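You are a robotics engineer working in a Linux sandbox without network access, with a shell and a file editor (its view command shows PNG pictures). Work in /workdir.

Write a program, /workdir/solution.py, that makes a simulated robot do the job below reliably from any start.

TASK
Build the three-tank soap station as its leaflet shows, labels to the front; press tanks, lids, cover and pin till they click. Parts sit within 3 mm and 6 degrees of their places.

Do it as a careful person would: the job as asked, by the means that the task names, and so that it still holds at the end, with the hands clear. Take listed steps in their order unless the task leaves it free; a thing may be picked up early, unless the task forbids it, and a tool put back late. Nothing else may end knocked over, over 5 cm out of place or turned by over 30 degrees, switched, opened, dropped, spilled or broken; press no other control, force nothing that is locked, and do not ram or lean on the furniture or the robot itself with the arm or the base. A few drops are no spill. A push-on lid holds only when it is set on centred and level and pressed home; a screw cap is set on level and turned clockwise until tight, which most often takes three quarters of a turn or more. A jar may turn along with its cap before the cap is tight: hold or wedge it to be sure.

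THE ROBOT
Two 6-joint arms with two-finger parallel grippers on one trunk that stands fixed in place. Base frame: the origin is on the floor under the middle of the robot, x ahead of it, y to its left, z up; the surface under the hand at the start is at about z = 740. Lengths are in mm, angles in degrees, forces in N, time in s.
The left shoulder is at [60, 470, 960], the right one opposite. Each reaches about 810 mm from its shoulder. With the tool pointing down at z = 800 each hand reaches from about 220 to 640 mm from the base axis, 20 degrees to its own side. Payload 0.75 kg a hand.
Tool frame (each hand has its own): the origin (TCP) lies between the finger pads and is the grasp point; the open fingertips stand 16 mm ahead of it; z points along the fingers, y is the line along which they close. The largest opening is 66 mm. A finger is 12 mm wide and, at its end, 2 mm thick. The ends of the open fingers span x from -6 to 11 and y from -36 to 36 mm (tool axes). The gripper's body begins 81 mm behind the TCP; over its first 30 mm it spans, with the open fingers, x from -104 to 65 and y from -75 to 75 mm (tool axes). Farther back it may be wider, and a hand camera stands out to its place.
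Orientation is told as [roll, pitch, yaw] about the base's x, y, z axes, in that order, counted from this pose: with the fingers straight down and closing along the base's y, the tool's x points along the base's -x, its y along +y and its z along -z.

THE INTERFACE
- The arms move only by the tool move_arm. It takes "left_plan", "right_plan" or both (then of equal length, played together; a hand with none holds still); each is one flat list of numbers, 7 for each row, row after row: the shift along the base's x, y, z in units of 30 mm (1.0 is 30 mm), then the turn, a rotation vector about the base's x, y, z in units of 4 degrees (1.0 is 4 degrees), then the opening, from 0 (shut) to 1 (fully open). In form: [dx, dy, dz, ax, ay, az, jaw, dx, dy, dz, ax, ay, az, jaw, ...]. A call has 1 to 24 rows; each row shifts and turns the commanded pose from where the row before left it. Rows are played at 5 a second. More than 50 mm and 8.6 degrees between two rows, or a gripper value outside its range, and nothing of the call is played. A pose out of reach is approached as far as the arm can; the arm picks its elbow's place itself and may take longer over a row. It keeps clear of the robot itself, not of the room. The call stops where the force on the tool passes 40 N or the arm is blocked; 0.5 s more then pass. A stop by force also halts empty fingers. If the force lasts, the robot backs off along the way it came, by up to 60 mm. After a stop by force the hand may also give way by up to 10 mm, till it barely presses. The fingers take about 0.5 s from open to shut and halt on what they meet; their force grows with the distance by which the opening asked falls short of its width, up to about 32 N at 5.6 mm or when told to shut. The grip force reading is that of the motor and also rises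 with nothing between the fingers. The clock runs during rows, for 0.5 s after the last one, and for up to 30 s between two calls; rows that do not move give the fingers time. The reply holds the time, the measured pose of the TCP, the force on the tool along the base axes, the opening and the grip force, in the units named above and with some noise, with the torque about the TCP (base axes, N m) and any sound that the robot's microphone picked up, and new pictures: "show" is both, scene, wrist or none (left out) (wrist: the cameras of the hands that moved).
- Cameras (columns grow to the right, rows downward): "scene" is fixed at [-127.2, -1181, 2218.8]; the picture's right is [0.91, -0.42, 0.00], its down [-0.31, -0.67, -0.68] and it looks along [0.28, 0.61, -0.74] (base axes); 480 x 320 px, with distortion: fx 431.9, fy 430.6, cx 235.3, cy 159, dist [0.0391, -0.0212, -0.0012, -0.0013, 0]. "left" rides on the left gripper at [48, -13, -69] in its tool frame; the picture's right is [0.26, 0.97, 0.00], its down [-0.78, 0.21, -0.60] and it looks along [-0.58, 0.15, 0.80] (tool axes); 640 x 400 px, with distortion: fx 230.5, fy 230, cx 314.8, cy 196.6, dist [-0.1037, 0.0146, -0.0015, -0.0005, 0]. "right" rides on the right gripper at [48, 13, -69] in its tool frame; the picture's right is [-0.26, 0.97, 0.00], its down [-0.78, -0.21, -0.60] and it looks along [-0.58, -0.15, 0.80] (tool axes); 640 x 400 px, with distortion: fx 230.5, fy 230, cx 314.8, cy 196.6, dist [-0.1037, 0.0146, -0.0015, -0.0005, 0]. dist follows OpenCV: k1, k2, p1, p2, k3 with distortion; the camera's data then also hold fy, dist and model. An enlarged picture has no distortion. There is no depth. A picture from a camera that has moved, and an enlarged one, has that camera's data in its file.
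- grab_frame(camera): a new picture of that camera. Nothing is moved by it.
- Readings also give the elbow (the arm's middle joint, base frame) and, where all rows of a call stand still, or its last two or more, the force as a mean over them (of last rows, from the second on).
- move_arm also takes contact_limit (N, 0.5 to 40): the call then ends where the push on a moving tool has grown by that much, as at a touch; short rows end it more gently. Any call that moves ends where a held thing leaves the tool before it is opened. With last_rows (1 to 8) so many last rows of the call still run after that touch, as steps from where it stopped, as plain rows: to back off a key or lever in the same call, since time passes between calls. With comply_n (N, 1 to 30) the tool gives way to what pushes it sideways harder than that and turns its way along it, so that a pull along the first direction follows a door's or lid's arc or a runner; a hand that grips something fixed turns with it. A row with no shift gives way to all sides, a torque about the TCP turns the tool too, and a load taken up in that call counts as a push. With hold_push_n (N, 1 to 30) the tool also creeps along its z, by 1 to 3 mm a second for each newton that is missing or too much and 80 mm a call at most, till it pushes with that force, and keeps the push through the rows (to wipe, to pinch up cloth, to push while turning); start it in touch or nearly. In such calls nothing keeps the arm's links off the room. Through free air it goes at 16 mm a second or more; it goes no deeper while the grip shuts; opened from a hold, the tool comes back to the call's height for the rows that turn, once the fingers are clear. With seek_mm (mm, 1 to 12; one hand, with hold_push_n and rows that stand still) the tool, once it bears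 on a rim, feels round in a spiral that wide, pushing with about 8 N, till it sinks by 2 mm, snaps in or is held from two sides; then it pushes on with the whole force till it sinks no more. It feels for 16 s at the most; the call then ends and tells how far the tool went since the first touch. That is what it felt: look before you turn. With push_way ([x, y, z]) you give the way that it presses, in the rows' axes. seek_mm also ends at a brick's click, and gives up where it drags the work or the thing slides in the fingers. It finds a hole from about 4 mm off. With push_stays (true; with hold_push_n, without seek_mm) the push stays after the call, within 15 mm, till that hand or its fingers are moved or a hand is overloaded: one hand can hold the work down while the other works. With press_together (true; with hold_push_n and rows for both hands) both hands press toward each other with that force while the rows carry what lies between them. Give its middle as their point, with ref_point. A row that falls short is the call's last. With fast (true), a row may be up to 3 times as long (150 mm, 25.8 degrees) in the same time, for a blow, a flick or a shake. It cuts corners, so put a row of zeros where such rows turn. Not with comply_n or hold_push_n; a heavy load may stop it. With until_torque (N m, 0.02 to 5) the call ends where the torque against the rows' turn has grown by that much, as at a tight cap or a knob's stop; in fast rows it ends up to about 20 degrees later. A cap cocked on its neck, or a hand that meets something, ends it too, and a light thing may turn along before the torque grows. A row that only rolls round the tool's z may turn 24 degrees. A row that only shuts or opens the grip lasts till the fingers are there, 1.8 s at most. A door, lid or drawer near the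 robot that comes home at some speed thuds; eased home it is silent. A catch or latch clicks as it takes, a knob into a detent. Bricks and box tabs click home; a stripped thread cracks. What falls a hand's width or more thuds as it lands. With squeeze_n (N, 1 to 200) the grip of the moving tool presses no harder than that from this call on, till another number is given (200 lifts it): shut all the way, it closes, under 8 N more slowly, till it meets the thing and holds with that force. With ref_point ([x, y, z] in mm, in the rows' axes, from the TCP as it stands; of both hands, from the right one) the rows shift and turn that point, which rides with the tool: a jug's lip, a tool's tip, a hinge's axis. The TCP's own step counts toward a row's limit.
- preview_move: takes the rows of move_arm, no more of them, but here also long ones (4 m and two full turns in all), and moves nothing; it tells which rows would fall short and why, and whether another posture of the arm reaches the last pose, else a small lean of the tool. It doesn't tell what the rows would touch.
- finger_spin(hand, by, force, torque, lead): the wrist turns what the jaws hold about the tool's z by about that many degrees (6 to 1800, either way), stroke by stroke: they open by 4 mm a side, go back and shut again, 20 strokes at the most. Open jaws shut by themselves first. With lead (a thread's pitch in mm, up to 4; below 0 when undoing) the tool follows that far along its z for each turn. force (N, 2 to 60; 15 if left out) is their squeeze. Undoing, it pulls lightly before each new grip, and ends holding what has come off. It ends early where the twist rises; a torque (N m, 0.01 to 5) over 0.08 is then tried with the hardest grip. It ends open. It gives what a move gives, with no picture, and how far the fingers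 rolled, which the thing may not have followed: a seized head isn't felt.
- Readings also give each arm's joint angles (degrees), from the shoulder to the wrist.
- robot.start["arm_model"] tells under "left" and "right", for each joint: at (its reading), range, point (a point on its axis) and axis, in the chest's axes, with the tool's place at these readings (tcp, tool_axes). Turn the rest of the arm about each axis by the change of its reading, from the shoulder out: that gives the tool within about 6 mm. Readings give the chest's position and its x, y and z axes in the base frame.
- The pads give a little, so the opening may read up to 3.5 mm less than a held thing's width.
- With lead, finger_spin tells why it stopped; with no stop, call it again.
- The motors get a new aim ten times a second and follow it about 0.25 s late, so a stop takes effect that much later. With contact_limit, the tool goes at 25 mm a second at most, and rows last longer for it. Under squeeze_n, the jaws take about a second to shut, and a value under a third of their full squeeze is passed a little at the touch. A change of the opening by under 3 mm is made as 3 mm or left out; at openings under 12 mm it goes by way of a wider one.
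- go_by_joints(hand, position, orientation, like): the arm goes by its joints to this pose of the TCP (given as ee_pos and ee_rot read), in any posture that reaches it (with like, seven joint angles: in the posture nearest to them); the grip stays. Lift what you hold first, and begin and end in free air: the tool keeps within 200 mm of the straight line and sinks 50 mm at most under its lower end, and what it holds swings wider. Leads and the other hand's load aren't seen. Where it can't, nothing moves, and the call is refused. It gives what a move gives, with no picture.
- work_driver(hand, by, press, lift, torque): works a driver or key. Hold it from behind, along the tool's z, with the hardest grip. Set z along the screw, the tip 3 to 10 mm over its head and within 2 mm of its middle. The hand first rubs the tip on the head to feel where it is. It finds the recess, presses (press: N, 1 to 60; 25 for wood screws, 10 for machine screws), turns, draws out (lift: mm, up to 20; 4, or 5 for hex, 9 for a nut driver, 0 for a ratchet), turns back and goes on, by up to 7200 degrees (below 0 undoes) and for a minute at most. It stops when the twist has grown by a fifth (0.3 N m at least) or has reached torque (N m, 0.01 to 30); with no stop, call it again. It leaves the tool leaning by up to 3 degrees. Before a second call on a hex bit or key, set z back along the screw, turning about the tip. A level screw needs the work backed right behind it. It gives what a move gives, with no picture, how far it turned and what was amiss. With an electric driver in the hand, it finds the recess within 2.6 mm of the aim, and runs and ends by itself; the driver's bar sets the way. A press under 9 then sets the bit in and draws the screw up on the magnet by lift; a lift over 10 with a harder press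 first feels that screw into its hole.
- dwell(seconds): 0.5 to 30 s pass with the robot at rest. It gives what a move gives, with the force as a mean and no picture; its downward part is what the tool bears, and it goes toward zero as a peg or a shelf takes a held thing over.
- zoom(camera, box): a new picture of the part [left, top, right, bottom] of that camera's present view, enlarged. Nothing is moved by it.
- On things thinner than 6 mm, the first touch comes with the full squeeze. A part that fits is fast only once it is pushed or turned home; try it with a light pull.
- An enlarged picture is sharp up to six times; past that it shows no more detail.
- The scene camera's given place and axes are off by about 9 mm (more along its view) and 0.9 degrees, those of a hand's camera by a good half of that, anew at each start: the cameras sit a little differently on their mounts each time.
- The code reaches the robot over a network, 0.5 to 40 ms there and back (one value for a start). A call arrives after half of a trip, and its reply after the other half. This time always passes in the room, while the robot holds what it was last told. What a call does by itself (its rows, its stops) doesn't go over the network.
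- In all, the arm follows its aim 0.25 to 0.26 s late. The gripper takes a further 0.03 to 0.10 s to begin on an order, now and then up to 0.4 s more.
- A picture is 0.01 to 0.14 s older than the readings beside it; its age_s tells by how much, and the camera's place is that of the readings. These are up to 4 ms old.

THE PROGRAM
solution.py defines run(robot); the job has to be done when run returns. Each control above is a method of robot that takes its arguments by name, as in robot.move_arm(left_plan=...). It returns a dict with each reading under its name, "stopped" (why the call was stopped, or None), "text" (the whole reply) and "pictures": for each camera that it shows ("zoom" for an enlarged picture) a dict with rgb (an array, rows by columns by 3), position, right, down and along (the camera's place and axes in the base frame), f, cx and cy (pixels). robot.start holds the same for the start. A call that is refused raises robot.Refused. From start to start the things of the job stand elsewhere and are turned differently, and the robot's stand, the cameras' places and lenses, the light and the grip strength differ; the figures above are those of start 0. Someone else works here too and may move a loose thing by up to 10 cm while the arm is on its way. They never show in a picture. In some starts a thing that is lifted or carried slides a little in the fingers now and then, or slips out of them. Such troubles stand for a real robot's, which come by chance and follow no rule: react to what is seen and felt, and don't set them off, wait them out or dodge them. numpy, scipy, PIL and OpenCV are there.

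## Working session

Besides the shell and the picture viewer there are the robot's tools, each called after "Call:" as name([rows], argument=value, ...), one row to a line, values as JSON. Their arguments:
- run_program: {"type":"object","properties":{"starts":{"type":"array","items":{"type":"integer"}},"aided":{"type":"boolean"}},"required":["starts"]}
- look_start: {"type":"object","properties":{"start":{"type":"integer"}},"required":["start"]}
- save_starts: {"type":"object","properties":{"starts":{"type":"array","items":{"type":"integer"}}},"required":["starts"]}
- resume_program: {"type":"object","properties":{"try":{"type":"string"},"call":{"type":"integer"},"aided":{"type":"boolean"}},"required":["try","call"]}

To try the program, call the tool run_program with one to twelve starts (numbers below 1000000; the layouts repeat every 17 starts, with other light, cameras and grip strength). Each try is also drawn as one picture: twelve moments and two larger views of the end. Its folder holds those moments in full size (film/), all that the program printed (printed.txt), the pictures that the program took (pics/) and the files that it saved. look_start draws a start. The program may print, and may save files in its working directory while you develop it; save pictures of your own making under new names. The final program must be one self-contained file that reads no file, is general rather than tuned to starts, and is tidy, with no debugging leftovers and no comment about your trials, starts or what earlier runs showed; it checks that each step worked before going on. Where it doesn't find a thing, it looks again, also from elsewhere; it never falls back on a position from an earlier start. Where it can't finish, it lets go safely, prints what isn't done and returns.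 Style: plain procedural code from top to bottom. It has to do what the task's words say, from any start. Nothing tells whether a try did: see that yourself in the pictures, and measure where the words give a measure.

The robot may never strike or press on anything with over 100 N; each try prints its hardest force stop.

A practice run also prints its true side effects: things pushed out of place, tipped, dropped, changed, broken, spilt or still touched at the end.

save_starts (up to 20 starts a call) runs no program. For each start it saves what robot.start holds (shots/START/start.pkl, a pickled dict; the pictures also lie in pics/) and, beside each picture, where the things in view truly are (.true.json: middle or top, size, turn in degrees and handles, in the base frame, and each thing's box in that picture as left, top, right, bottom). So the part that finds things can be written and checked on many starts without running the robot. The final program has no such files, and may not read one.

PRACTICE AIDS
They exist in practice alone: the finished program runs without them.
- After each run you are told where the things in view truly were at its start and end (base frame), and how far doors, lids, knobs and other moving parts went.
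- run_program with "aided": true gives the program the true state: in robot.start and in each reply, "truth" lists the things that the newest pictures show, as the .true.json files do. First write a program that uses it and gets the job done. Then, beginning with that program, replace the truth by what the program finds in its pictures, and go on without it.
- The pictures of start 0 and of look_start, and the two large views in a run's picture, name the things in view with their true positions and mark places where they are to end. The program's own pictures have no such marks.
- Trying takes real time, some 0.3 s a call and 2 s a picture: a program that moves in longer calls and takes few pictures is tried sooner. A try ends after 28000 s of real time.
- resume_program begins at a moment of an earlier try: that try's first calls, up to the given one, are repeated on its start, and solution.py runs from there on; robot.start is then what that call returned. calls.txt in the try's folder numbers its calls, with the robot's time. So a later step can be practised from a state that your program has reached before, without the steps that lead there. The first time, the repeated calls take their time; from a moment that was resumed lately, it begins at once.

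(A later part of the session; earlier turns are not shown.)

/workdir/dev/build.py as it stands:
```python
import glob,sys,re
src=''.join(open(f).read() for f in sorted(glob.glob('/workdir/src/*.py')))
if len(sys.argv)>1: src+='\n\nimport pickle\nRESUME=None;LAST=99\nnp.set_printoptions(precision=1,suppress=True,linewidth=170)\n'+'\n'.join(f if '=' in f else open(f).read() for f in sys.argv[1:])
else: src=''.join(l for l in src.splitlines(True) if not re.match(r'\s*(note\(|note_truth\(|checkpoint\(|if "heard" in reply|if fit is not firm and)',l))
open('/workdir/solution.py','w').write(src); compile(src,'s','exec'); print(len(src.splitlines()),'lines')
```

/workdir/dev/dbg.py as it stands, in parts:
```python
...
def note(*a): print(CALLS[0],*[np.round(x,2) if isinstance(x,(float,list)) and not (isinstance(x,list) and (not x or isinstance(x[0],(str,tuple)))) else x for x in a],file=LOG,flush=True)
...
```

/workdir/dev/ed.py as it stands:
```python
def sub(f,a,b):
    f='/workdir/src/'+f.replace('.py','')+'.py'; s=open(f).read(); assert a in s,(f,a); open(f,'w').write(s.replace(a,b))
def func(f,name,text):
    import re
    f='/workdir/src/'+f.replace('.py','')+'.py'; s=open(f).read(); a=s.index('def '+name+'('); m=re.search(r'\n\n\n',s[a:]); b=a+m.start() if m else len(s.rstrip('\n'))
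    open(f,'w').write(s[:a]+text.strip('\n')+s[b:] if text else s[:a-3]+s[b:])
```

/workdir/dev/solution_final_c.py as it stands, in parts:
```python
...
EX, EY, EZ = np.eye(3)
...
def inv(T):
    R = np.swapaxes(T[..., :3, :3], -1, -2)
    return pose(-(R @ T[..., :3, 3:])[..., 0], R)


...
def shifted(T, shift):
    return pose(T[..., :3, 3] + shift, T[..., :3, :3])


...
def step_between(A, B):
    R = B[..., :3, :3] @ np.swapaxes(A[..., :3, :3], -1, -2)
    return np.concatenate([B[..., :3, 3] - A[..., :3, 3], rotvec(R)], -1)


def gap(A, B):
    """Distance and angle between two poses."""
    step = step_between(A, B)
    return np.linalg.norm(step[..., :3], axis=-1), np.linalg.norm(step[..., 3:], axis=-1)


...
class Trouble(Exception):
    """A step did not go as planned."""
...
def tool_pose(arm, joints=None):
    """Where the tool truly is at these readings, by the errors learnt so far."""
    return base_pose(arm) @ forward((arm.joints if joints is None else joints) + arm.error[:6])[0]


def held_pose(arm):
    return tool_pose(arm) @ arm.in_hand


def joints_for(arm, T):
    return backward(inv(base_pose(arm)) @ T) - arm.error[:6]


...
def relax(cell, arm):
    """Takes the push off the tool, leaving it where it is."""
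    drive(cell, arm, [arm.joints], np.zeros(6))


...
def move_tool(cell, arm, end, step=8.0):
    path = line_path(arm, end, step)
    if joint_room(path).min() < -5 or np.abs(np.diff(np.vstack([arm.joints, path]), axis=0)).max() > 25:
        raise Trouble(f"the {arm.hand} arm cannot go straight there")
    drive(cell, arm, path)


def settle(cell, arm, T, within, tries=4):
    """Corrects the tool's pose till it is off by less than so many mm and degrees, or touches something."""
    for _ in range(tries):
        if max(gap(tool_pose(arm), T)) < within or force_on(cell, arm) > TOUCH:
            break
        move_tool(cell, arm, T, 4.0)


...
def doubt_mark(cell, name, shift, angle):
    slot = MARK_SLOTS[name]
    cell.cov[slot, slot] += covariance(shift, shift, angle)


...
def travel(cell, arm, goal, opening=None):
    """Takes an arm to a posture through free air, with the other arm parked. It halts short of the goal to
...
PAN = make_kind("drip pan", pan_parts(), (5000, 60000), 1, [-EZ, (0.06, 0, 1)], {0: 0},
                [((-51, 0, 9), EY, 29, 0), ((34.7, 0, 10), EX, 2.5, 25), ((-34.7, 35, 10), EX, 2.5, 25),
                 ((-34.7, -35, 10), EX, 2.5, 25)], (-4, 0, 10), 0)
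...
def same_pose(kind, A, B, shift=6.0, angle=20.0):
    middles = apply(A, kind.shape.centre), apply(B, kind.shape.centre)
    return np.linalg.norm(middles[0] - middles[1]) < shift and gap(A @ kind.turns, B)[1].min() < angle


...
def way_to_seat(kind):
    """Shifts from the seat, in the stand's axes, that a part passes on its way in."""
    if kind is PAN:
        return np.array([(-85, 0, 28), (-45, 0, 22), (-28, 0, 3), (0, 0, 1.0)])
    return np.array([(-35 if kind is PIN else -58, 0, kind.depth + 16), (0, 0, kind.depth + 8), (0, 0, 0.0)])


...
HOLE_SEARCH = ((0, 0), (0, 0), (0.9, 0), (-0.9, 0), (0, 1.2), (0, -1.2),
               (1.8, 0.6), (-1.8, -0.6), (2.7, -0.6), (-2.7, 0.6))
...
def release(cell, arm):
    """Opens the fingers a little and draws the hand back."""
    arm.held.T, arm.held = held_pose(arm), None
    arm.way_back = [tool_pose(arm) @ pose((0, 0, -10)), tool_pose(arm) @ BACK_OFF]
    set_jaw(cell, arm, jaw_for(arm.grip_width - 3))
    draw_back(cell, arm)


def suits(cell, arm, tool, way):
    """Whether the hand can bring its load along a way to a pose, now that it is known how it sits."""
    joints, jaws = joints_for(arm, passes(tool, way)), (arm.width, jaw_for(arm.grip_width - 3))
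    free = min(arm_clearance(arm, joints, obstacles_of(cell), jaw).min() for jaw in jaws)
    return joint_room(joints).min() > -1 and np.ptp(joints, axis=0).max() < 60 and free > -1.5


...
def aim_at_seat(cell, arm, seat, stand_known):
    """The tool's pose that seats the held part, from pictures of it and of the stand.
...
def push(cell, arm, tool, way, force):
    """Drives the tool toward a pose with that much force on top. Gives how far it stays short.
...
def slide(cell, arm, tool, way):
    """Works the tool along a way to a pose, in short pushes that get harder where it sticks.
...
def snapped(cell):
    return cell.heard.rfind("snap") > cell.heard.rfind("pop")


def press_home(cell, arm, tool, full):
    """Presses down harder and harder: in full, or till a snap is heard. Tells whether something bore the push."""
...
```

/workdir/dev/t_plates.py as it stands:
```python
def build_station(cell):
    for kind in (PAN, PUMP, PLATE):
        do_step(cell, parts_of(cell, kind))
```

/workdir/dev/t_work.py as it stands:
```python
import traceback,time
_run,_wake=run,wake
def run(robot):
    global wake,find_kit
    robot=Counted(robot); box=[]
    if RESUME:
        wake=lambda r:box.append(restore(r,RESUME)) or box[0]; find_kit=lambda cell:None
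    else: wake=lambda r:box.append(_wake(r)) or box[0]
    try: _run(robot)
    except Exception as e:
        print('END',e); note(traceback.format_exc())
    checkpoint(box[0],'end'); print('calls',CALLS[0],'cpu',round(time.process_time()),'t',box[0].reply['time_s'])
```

View /workdir/dev/m.png

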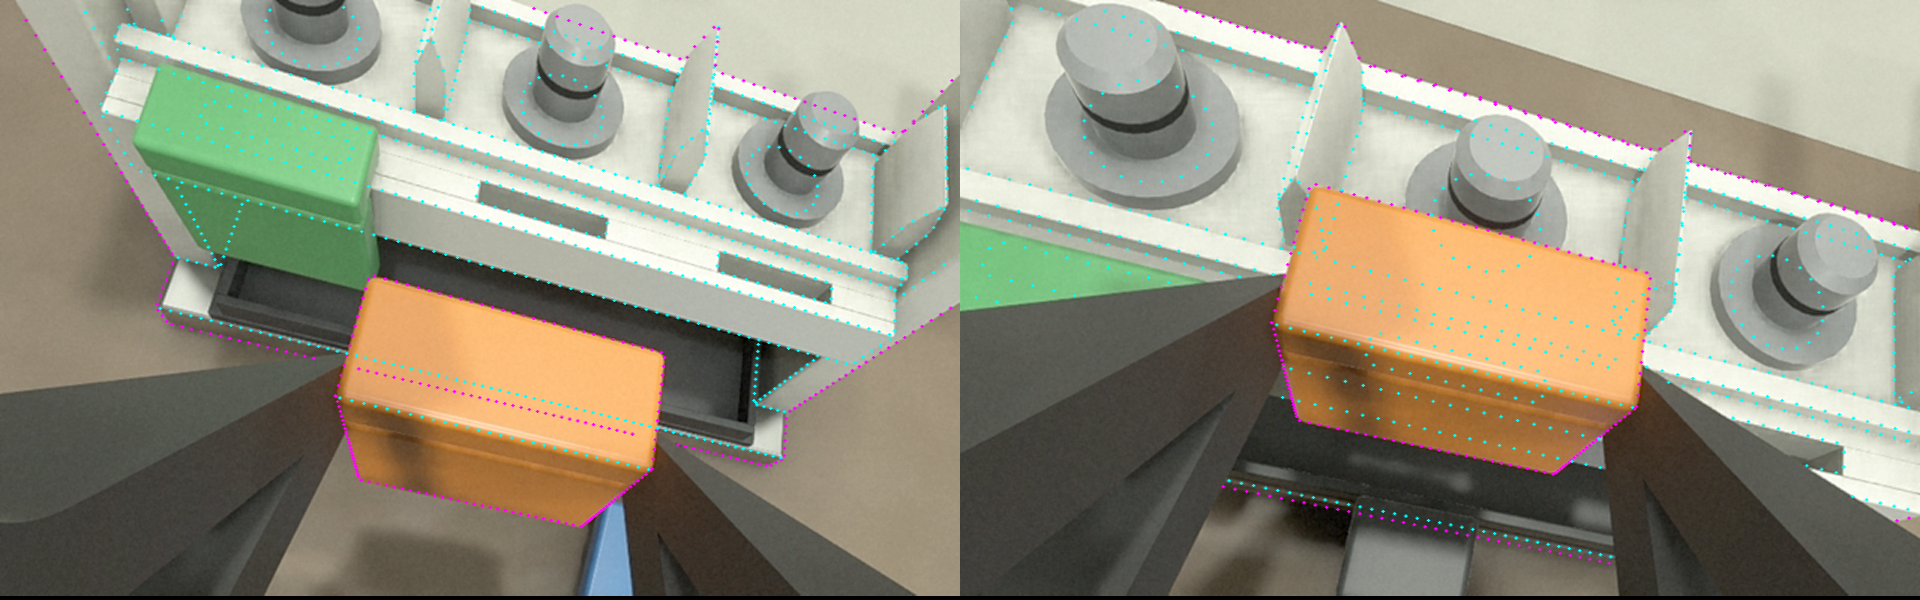

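```bash
cd /workdir; cat > /tmp/t.py <<'EOF'
import glob,re,collections
st=collections.defaultdict(list)
for f in sorted(glob.glob('/workdir/runs/0[3-5]*/log.txt')):
    L=[l for l in open(f).read().splitlines() if '   lag' not in l and '   drive' not in l]
    name=None;n=0;seq=[]
    for l in L+['0 CHECKPOINT']:
        m=re.match(r'\d+ load (.*?) [\d.]+ \d+ \[',l)
        if re.match(r'\d+ above',l): n+=1; seq.append(l)
        elif re.match(r'\d+ push',l) and n: seq.append(l)
        elif n and not 'HEARD' in l:
            k=name.split()[-1]; st[k].append(n)
            if n>1 and k in('plate','pump'): print(f[14:25],name,n); [print('     ',s[:110]) for s in seq[:14]] if n>2 or k=='plate' else 0
            n=0;seq=[]
        if m: name=m[1]
for k,v in st.items(): print(k,sorted(collections.Counter(v).items()))
EOF
python3 /tmp/t.py | tail -120
```

```text
033_start31 orange push plate 2
      424 above [-0.2 -1.  -1.  -0.1  0.1 -0.1]
      425 push 1.5 [-0.1  0.2 -5.1  0.4  0.3 -0.5] [-5.5  5.1  7.9] 43.1
      426 push 4.0 [ 0.   0.  -4.6  0.4  0.4 -0.5] [-6.2  7.2 13. ] 43.1
      430 above [-0.4 -0.6 -1.  -0.1 -0.1 -0.1]
      431 push 1.5 [-0.2  0.7 -6.6  0.4  0.1 -0.2] [-9.4 12.3  8. ] 43.1
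      432 push 4.0 [ 0.1 -0.4 -3.5  0.4  0.2 -0.4] [ 1.5 -1.   2.8] 43.1
      433 push 1.0 [ 0.5 -1.3  3.  -0.3 -0.4  0.1] [-3.3  6.2  1.7] 43.1
      434 push 2.0 [ 0.6 -0.6  0.   0.2 -0.3 -0.1] [-2.5  7.4  2.5] 43.1
033_start35 soap pump 4
      160 above [-0.5  0.4 -0.3  0.1  0.1  0.1]
      161 push 1.5 [ 0.8 -0.1  1.   0.1 -0.2 -0.1] [-0.9  0.4  1.8] 14.5
      162 push 1.0 [-0.8 -0.3 -7.4  0.3  0.4 -0.1] [-6.7  5.8  7.7] 14.5
      163 push 3.0 [-1.2 -0.1 -7.9  0.4  0.5 -0.2] [-5.9  7.7 13.3] 14.5
      164 push 6.0 [-1.2  0.  -7.9  0.3  0.7 -0.1] [-3.   3.2 14.4] 14.5
      165 push 10.0 [-1.3  0.1 -7.9  0.2  0.5 -0. ] [-5.4  8.4 19.5] 14.5
      169 above [-0.2 -0.   0.1 -0.3  0.2  0.2]
      170 push 1.5 [ 0.3 -0.3  1.5  0.  -0.1  0.1] [-1.7  2.   3.5] 14.5
      171 push 1.0 [-1.7 -0.1 -7.8  0.2  0.1 -0.2] [-6.9 10.6  8.6] 14.5
      172 push 3.0 [-1.6  0.  -7.8  0.3  0.5 -0.1] [-2.9  2.8 11. ] 14.5
      173 push 6.0 [-1.5 -0.  -7.9  0.4  0.6 -0.2] [-2.5  1.  16. ] 14.5
      174 push 10.0 [-1.5  0.1 -8.   0.1  0.6 -0. ] [-4.3  7.5 19.3] 14.5
      178 above [ 0.7  0.4 -0.  -0.4 -0.1  0.2]
      179 push 1.5 [-0.8  0.   0.6  0.2  0.1  0.1] [-2.1  1.4  1.3] 14.5
034_start38 blue push plate 2
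      427 above [ 0.3 -0.4  0.3  0.1 -0.2  0.1]
      428 push 1.5 [-0.9  1.2 -7.3  0.3  0.8  0.1] [-19.   -9.8  18.5] 43.1
      429 push 4.0 [-1.   0.8 -7.2  0.5  0.9  0.1] [-14.6 -11.3  19.9] 43.1
      431 above [ 0.3 -0.5  0.2  0.2  0.1  0. ]
      432 push 1.5 [-0.  -1.1  2.   0.1 -0.2 -0.1] [-0.7 -2.3  4.2] 43.1
      433 push 1.0 [-0.6 -1.3 -0.4  0.1 -0.  -0.1] [-4.5 -2.5  4. ] 43.1
      434 push 2.0 [-0.5 -1.3 -0.4  0.  -0.  -0.2] [1.3 2.2 0.5] 43.1
034_start39 gel pump 2
034_start39 soap pump 2
034_start45 lotion pump 2
034_start45 gel pump 2
034_start45 blue push plate 4
      600 above [-0.6 -0.7 -0.5  0.   0.  -0.2]
      601 push 1.5 [ 0.1 -0.2 -4.4 -0.5  0.3  0.4] [-13.3  -9.4  13.5] 43.0
      602 push 4.0 [ 0.1  0.  -4.1 -0.2  0.3  0.2] [-13.1  -8.3  14. ] 43.0
      604 above [ 0.   0.2 -0.7 -0.2  0.1  0. ]
      605 push 1.5 [ 0.1 -0.5 -6.7 -0.1  0.3 -0. ] [-11.5  -7.1  16.1] 43.0
      606 push 4.0 [-0.2 -0.7 -6.6 -0.2  0.5 -0.1] [-17.3  -9.5  20.8] 43.0
      609 above [-0.5  0.1 -0.1  0.   0.   0.1]
      610 push 1.5 [ 0.3 -2.3 -6.7 -0.7  0.5 -0.1] [-15.2  -5.2  14.6] 43.0
      611 push 4.0 [ 0.2 -2.4 -6.6 -0.7  0.7 -0.2] [-15.1  -4.3  17.2] 43.0
      615 above [ 1.3  0.6  2.1  0.6 -0.3 -0.2]
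      616 push 1.5 [-0.2  0.8  1.9  0.1 -0.  -0. ] [1.  1.4 0.7] 43.0
      617 push 1.0 [-1.  -0.1  1.   0.   0.   0.1] [-3.1 -6.8  2.4] 43.0
      618 push 2.0 [-0.9  0.   1.   0.1 -0.1  0.1] [ 1.9  3.8 -2.8] 43.0
038_start53 blue push plate 2
      417 above [ 0.1 -0.4 -0.2  0.1  0.  -0. ]
      418 push 1.5 [-0.3  0.3 -5.3 -0.6  0.5  0.5] [ -8.7 -10.   10.9] 43.0
      419 push 4.0 [-0.5  0.5 -4.9 -0.5  0.4  0.6] [-9.2 -8.9 12.2] 43.0
      421 above [-0.4 -0.4 -0.4  0.   0.   0.1]
      422 push 1.5 [-0.   1.6  2.4  0.3  0.   0. ] [-2.1 -3.6  1.3] 43.0
      423 push 1.0 [-0.4  1.2  0.5  0.2 -0.1  0.1] [-5.6 -8.3  4.5] 43.0
      424 push 2.0 [-0.6  1.2  0.2 -0.2 -0.1  0.3] [-1.3 -3.3  1. ] 43.0
038_start54 green push plate 2
      390 above [ 0.1 -0.5  0.3 -0.1  0.  -0.2]
      391 push 1.5 [-0.3  0.9 -7.7  0.1  0.1  0.3] [-6.4  5.3 14.6] 43.1
      392 push 4.0 [-0.3  1.2 -7.5  0.1  0.3  0.2] [-7.8  4.8 18.2] 43.1
      396 above [-0.5 -2.8  2.4 -0.1 -0.  -0.2]
      397 push 1.5 [ 1.   0.   5.8 -0.2 -0.1  0.5] [ 4.1 -3.8  3.5] 43.1
      398 push 2.0 [ 0.4  0.5  0.1 -0.   0.1  0. ] [-8.5  6.9  7.2] 43.1
038_start56 gel pump 2
038_start57 lotion pump 2
pump [(1, 63), (2, 6), (4, 1)]
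plate [(1, 64), (2, 4), (4, 1)]
tank [(1, 63), (2, 5), (10, 1)]
lid [(1, 62), (2, 2), (4, 2)]
cover [(1, 15), (2, 4), (3, 1), (4, 1), (6, 1)]
pin [(1, 19), (2, 4)]
```

```bash
cd /workdir; cat > /tmp/e.py <<'EOF'
exec(open('/workdir/dev/ed.py').read())
func('80_work','feel_in','''
def aim_from_near(cell, arm, seat, near):
    """Takes the tool to a pose near the seat and aims from there. The part must still sit in the hand as it did."""
    before = arm.in_hand
    move_tool(cell, arm, near)
    tool, cell.heard = aim_at_seat(cell, arm, seat, True), ""
    if not same_pose(arm.held.kind, before, arm.in_hand, 5, 6):
        raise Trouble(f"the {arm.held.name} has been knocked")
    return tool


def feel_in(cell, arm, seat, tool):
    """Lowers the part till it is nearly down in its hole. Where it sits on the rim or jams, it is lifted,
    looked at again and tried a little to one side."""
    depth, (back, across) = arm.held.kind.depth, cell.marks["stand"].T[:3, :2].T
    for x, y in HOLE_SEARCH:
        tool = aim_from_near(cell, arm, seat, shifted(tool, (depth + 8) * EZ))
        aim = shifted(tool, x * back + y * across)
        above = shifted(aim, (depth + 3) * EZ)
        move_tool(cell, arm, above, 4.0)
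        settle(cell, arm, above, 0.8, 3)
        note("above", step_between(above, tool_pose(arm)))
        entered = shifted(aim, max(depth - 8, 0) * EZ)
        if any(push(cell, arm, entered, -EZ, force) < 3 + (depth > 8) for force in (1.5, 4.0)):
            if slide(cell, arm, shifted(aim, 4 * EZ), -EZ):
                return aim
    raise Trouble(f"the {arm.held.name} does not find its hole")
''')
func('80_work','insert','''
def lay_in_pan(cell, arm, tool):
    """Slides the pan in under the deck, up to its stop."""
    back = cell.marks["stand"].T[:3, 0]
    for shift in (-28 * back + 3 * EZ, -12 * back + 1.5 * EZ):
        move_tool(cell, arm, shifted(tool, shift), 5.0)
        settle(cell, arm, shifted(tool, shift), 0.8)
    for past in (0.5, 3.5):
        push(cell, arm, shifted(tool, past * back - 0.3 * EZ), back, 0.5)
    relax(cell, arm)


def lower_in(cell, arm, seat, tool):
    """Works a part down into its seat. Unless it is heard to click, it must be seen there before it is let go."""
    part, tool = arm.held, feel_in(cell, arm, seat, tool)
    if part.kind.press is None:
        slide(cell, arm, tool, -EZ)
    push(cell, arm, tool, -EZ, 2.0)
    if part.kind.press is None:
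        relax(cell, arm)
    elif press_home(cell, arm, tool, False) and not snapped(cell):
        press_home(cell, arm, tool, False)
    if not snapped(cell):
        seated = aim_at_seat(cell, arm, seat, True) @ arm.in_hand
        note("in seat", part.name, step_between(seated, held_pose(arm)))
        if not same_pose(part.kind, seated, held_pose(arm), 8, 10):
            raise Trouble(f"the {part.name} has not gone in")


def insert(cell, arm, seat, stand_known=False):
    """Carries the held part to the stand and works it into its seat (a pose in the stand's frame)."""
    part, kind = arm.held, arm.held.kind
    way = way_to_seat(kind) @ cell.marks["stand"].T[:3, :3].T
    tool = cell.marks["stand"].T @ seat @ inv(arm.in_hand)
    if not suits(cell, arm, tool, way):
        raise Trouble(f"this grip does not bring the {part.name} to its seat")
    for _ in range(2):
        travel(cell, arm, joints_for(arm, shifted(tool, way[0])))
        tool = aim_at_seat(cell, arm, seat, stand_known)
        if not suits(cell, arm, tool, way):
            raise Trouble(f"the {part.name} has slid too far to be fitted")
        if gap(tool_pose(arm), tool)[1] < 15:
            break
    settle(cell, arm, shifted(tool, way[0]), 4.0, 2)
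    arm.way_back = [shifted(tool, way[1]), shifted(tool, way[0])]
    if kind is PAN:
        lay_in_pan(cell, arm, aim_from_near(cell, arm, seat, shifted(tool, way[1])))
    else:
        lower_in(cell, arm, seat, tool)
    part.fitted, part.clicked = True, snapped(cell)
    doubt_mark(cell, "stand", 2.0 if kind is PAN else 1.0, 0.4)
    release(cell, arm)
''')
EOF
python3 /tmp/e.py; python3 dev/build.py dev/dbg.py dev/t_plates.py dev/t_work.py
```

```text
2693 lines
```

```bash
cd /workdir; cat > /tmp/e.py <<'EOF'
exec(open('/workdir/dev/ed.py').read())
sub('80_work','''                return aim
    raise Trouble(f"the {arm.held.name} does not find''','''                return aim
        doubt_mark(cell, "stand", 0.5, 0.2)
    raise Trouble(f"the {arm.held.name} does not find''')
sub('80_work','''        press_home(cell, arm, tool, False)
    if not snapped(cell):
''','''        press_home(cell, arm, tool, False)
    doubt_mark(cell, "stand", 1.0, 0.4)
    if not snapped(cell):
''')
sub('80_work','''    doubt_mark(cell, "stand", 2.0 if kind is PAN else 1.0, 0.4)
''','')
sub('80_work','''back, 0.5)
    relax(cell, arm)
''','''back, 0.5)
    relax(cell, arm)
    doubt_mark(cell, "stand", 2.0, 0.4)
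''')
sub('80_work','lay_in_pan','slide_pan_in')
EOF
python3 /tmp/e.py; python3 dev/build.py dev/dbg.py dev/t_plates.py dev/t_work.py
```

```text
2695 lines
```

Call:
run_program(starts=[45,35,38,54,31], aided=true)

```text
start 45: the program ran to its end; ended at 1021 s after 583 calls; force stops 0; side effects: none; picture: runs/052_start45/film.png
truly, at the start (base frame, mm): drip pan middle [509.0, 190.0, 758.0], turned -90.0 degrees; pump unit middle [295.0, 255.0, 778.0], turned -90.0 degrees; green push plate middle [457.0, 55.0, 768.0], turned -79.0 degrees; pump unit middle [295.0, 180.0, 778.0], turned -90.0 degrees; orange push plate middle [436.0, 213.0, 768.0], turned -84.0 degrees; pump unit middle [295.0, 105.0, 778.0], turned -90.0 degrees; blue push plate middle [409.0, 370.0, 750.0], turned 18.0 degrees; soap tank middle [524.0, -506.0, 773.0], turned -139.0 degrees; soap lid middle [425.0, -380.0, 758.0], turned -90.0 degrees; lotion tank middle [521.0, -267.0, 773.0], turned -117.0 degrees; lotion lid middle [445.0, -486.0, 758.0], turned 74.0 degrees; gel tank middle [540.0, -380.0, 799.0], turned -90.0 degrees; gel lid middle [358.0, -178.0, 758.0], turned 179.0 degrees; top cover middle [315.0, -380.0, 772.0], turned -90.0 degrees; lock pin middle [299.0, 20.0, 756.0], turned 117.0 degrees; tank stand middle [445.0, -100.0, 850.0], turned -90.0 degrees
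truly, at the end (base frame, mm): drip pan middle [430.0, -98.0, 768.0], turned -90.0 degrees; pump unit middle [451.0, -160.0, 822.0], turned 13.0 degrees; green push plate middle [414.0, -39.0, 818.0], turned -90.0 degrees; pump unit middle [451.0, -100.0, 822.0], turned -180.0 degrees; orange push plate middle [414.0, -99.0, 818.0], turned -90.0 degrees; pump unit middle [451.0, -40.0, 822.0], turned -104.0 degrees; blue push plate middle [414.0, -159.0, 818.0], turned -90.0 degrees; soap tank middle [524.0, -506.0, 773.0], turned -139.0 degrees; soap lid middle [425.0, -380.0, 758.0], turned -90.0 degrees; lotion tank middle [521.0, -267.0, 773.0], turned -116.0 degrees; lotion lid middle [445.0, -486.0, 758.0], turned 74.0 degrees; gel tank middle [540.0, -380.0, 799.0], turned -90.0 degrees; gel lid middle [376.0, -310.0, 758.0], turned -10.0 degrees; top cover middle [315.0, -380.0, 772.0], turned -90.0 degrees; lock pin middle [299.0, 20.0, 756.0], turned 117.0 degrees
something has been moved
Not fitted: lotion tank, soap tank, gel tank, lotion lid, soap lid, gel lid, top cover, lock pin
calls 583 cpu 177 t 1021.0

start 35: the program ran to its end; ended at 834 s after 491 calls; force stops 0; side effects: none; picture: runs/052_start35/film.png
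truly, at the start (base frame, mm): drip pan middle [559.0, 240.0, 758.0], turned -90.0 degrees; pump unit middle [401.0, 326.0, 776.0], turned -14.0 degrees; green push plate middle [416.0, 68.0, 768.0], turned -16.0 degrees; pump unit middle [345.0, 230.0, 778.0], turned -90.0 degrees; orange push plate middle [469.0, 291.0, 768.0], turned 148.0 degrees; pump unit middle [380.0, 143.0, 776.0], turned 62.0 degrees; blue push plate middle [461.0, 203.0, 768.0], turned 77.0 degrees; soap tank middle [590.0, -420.0, 799.0], turned -90.0 degrees; soap lid middle [475.0, -330.0, 758.0], turned -90.0 degrees; lotion tank middle [590.0, -240.0, 799.0], turned -90.0 degrees; lotion lid middle [475.0, -420.0, 758.0], turned -90.0 degrees; gel tank middle [590.0, -330.0, 799.0], turned -90.0 degrees; gel lid middle [519.0, -224.0, 758.0], turned 39.0 degrees; top cover middle [365.0, -330.0, 772.0], turned -90.0 degrees; lock pin middle [296.0, -366.0, 748.0], turned 30.0 degrees; tank stand middle [495.0, -50.0, 850.0], turned -90.0 degrees
truly, at the end (base frame, mm): drip pan middle [479.0, -51.0, 768.0], turned -90.0 degrees; pump unit middle [500.0, 9.0, 822.0], turned 82.0 degrees; green push plate middle [463.0, 10.0, 818.0], turned -90.0 degrees; pump unit middle [500.0, -50.0, 822.0], turned 23.0 degrees; orange push plate middle [463.0, -51.0, 818.0], turned -90.0 degrees; pump unit middle [501.0, -110.0, 822.0], turned -34.0 degrees; blue push plate middle [463.0, -111.0, 818.0], turned -90.0 degrees; soap tank middle [590.0, -420.0, 799.0], turned -90.0 degrees; soap lid middle [475.0, -330.0, 758.0], turned -90.0 degrees; lotion tank middle [590.0, -240.0, 799.0], turned -90.0 degrees; lotion lid middle [475.0, -420.0, 758.0], turned -90.0 degrees; gel tank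 middle [590.0, -330.0, 799.0], turned -90.0 degrees; gel lid middle [519.0, -224.0, 758.0], turned 39.0 degrees; top cover middle [365.0, -330.0, 772.0], turned -90.0 degrees; lock pin middle [296.0, -366.0, 748.0], turned 30.0 degrees
the drip pan does not lie as it did
Not fitted: lotion tank, soap tank, gel tank, lotion lid, soap lid, gel lid, top cover, lock pin
calls 491 cpu 170 t 833.5

start 38: the program ran to its end; ended at 1109 s after 617 calls; force stops 0; side effects: none; picture: runs/052_start38/film.png
truly, at the start (base frame, mm): drip pan middle [559.0, 140.0, 758.0], turned -90.0 degrees; pump unit middle [345.0, 205.0, 778.0], turned -90.0 degrees; green push plate middle [472.0, 36.0, 760.0], turned 126.0 degrees; pump unit middle [345.0, 130.0, 778.0], turned -90.0 degrees; orange push plate middle [474.0, 168.0, 768.0], turned 82.0 degrees; pump unit middle [407.0, 138.0, 776.0], turned -59.0 degrees; blue push plate middle [401.0, 289.0, 750.0], turned 75.0 degrees; soap tank middle [590.0, -520.0, 799.0], turned -90.0 degrees; soap lid middle [475.0, -430.0, 758.0], turned -90.0 degrees; lotion tank middle [575.0, -315.0, 773.0], turned -58.0 degrees; lotion lid middle [468.0, -500.0, 758.0], turned 12.0 degrees; gel tank middle [590.0, -430.0, 799.0], turned -90.0 degrees; gel lid middle [299.0, -148.0, 755.0], turned 100.0 degrees; top cover middle [370.0, -456.0, 772.0], turned -78.0 degrees; lock pin middle [375.0, -209.0, 756.0], turned 45.0 degrees; tank stand middle [495.0, -150.0, 850.0], turned -90.0 degrees
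truly, at the end (base frame, mm): drip pan middle [479.0, -150.0, 768.0], turned -90.0 degrees; pump unit middle [500.0, -90.0, 822.0], turned -129.0 degrees; green push plate middle [463.0, -89.0, 818.0], turned -90.0 degrees; pump unit middle [501.0, -150.0, 822.0], turned -139.0 degrees; orange push plate middle [463.0, -150.0, 818.0], turned -90.0 degrees; pump unit middle [501.0, -209.0, 822.0], turned -101.0 degrees; blue push plate middle [463.0, -210.0, 818.0], turned -90.0 degrees; soap tank middle [590.0, -520.0, 799.0], turned -90.0 degrees; soap lid middle [475.0, -430.0, 758.0], turned -90.0 degrees; lotion tank middle [575.0, -315.0, 773.0], turned -58.0 degrees; lotion lid middle [468.0, -500.0, 758.0], turned 12.0 degrees; gel tank middle [590.0, -430.0, 799.0], turned -90.0 degrees; gel lid middle [298.0, -148.0, 755.0], turned 99.0 degrees; top cover middle [370.0, -456.0, 772.0], turned -78.0 degrees; lock pin middle [375.0, -209.0, 756.0], turned 45.0 degrees
the orange push plate does not lie as it did
Not fitted: lotion tank, soap tank, gel tank, lotion lid, soap lid, gel lid, top cover, lock pin
calls 617 cpu 237 t 1108.5

start 54: the program ran to its end; ended at 1081 s after 485 calls; force stops 0; side effects: none; picture: runs/052_start54/film.png
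truly, at the start (base frame, mm): drip pan middle [608.0, 290.0, 758.0], turned -90.0 degrees; pump unit middle [436.0, 357.0, 776.0], turned 126.0 degrees; green push plate middle [542.0, 159.0, 768.0], turned -79.0 degrees; pump unit middle [449.0, 295.0, 776.0], turned 178.0 degrees; orange push plate middle [483.0, 360.0, 772.0], turned -90.0 degrees; pump unit middle [456.0, 220.0, 763.0], turned -124.0 degrees; blue push plate middle [370.0, 403.0, 768.0], turned -148.0 degrees; soap tank middle [640.0, -370.0, 799.0], turned -90.0 degrees; soap lid middle [534.0, -271.0, 758.0], turned -40.0 degrees; lotion tank middle [628.0, -168.0, 773.0], turned 76.0 degrees; lotion lid middle [519.0, -386.0, 758.0], turned 151.0 degrees; gel tank middle [640.0, -280.0, 799.0], turned -90.0 degrees; gel lid middle [490.0, -165.0, 758.0], turned 34.0 degrees; top cover middle [415.0, -280.0, 772.0], turned -90.0 degrees; lock pin middle [440.0, 115.0, 756.0], turned 52.0 degrees; tank stand middle [545.0, 0.0, 850.0], turned -90.0 degrees
truly, at the end (base frame, mm): drip pan middle [493.0, 1.0, 798.0], turned -90.0 degrees; pump unit middle [436.0, 357.0, 776.0], turned 126.0 degrees; green push plate middle [542.0, 159.0, 768.0], turned -79.0 degrees; pump unit middle [449.0, 295.0, 776.0], turned 178.0 degrees; orange push plate middle [483.0, 360.0, 772.0], turned -90.0 degrees; pump unit middle [457.0, 220.0, 763.0], turned -124.0 degrees; blue push plate middle [370.0, 403.0, 768.0], turned -148.0 degrees; soap tank middle [640.0, -370.0, 799.0], turned -90.0 degrees; soap lid middle [438.0, -286.0, 758.0], turned -40.0 degrees; lotion tank middle [628.0, -168.0, 773.0], turned 76.0 degrees; lotion lid middle [397.0, 132.0, 758.0], turned 130.0 degrees; gel tank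 middle [640.0, -280.0, 799.0], turned -90.0 degrees; gel lid middle [490.0, -165.0, 758.0], turned 34.0 degrees; top cover middle [451.0, -3.0, 767.0], turned 90.0 degrees; lock pin middle [556.0, 249.0, 756.0], turned -170.0 degrees
the stand is not seen where it was
the drip pan does not sit in its place
no grip takes the drip pan to its seat
the drip pan is not where it seemed to be
the drip pan is not found
something has been moved
the drip pan could not be fitted
Not fitted: drip pan, lotion pump, soap pump, gel pump, orange push plate, green push plate, blue push plate, lotion tank, soap tank, gel tank, lotion lid, soap lid, gel lid, top cover, lock pin
calls 485 cpu 274 t 1080.8

start 31: the program ran to its end; ended at 1067 s after 600 calls; force stops 0; side effects: none; picture: runs/052_start31/film.png
truly, at the start (base frame, mm): drip pan middle [559.0, 240.0, 758.0], turned -90.0 degrees; pump unit middle [384.0, 281.0, 776.0], turned -169.0 degrees; green push plate middle [445.0, 99.0, 770.0], turned 112.0 degrees; pump unit middle [345.0, 230.0, 778.0], turned -90.0 degrees; orange push plate middle [433.0, 310.0, 772.0], turned -90.0 degrees; pump unit middle [408.0, 172.0, 776.0], turned -47.0 degrees; blue push plate middle [433.0, 230.0, 772.0], turned -90.0 degrees; soap tank middle [598.0, -463.0, 773.0], turned 71.0 degrees; soap lid middle [475.0, -330.0, 758.0], turned -90.0 degrees; lotion tank middle [590.0, -240.0, 799.0], turned -90.0 degrees; lotion lid middle [484.0, -415.0, 758.0], turned -33.0 degrees; gel tank middle [590.0, -330.0, 799.0], turned -90.0 degrees; gel lid middle [403.0, -116.0, 758.0], turned 80.0 degrees; top cover middle [365.0, -330.0, 772.0], turned -90.0 degrees; lock pin middle [357.0, 61.0, 756.0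], turned 68.0 degrees; tank stand middle [495.0, -50.0, 850.0], turned -90.0 degrees
truly, at the end (base frame, mm): drip pan middle [480.0, -50.0, 768.0], turned -90.0 degrees; pump unit middle [501.0, -111.0, 822.0], turned -61.0 degrees; green push plate middle [463.0, 9.0, 818.0], turned -90.0 degrees; pump unit middle [501.0, -51.0, 822.0], turned 14.0 degrees; orange push plate middle [463.0, -51.0, 818.0], turned -90.0 degrees; pump unit middle [501.0, 9.0, 822.0], turned -96.0 degrees; blue push plate middle [463.0, -111.0, 818.0], turned -89.0 degrees; soap tank middle [598.0, -463.0, 773.0], turned 71.0 degrees; soap lid middle [475.0, -330.0, 758.0], turned -90.0 degrees; lotion tank middle [590.0, -240.0, 799.0], turned -90.0 degrees; lotion lid middle [484.0, -415.0, 758.0], turned -33.0 degrees; gel tank middle [590.0, -330.0, 799.0], turned -90.0 degrees; gel lid middle [399.0, -115.0, 758.0], turned 83.0 degrees; top cover middle [365.0, -330.0, 772.0], turned -90.0 degrees; lock pin middle [358.0, 61.0, 756.0], turned 68.0 degrees
the stand is not seen where it was
the drip pan has slid too far to be fitted
something has been moved
Not fitted: lotion tank, soap tank, gel tank, lotion lid, soap lid, gel lid, top cover, lock pin
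calls 600 cpu 239 t 1067.4
```

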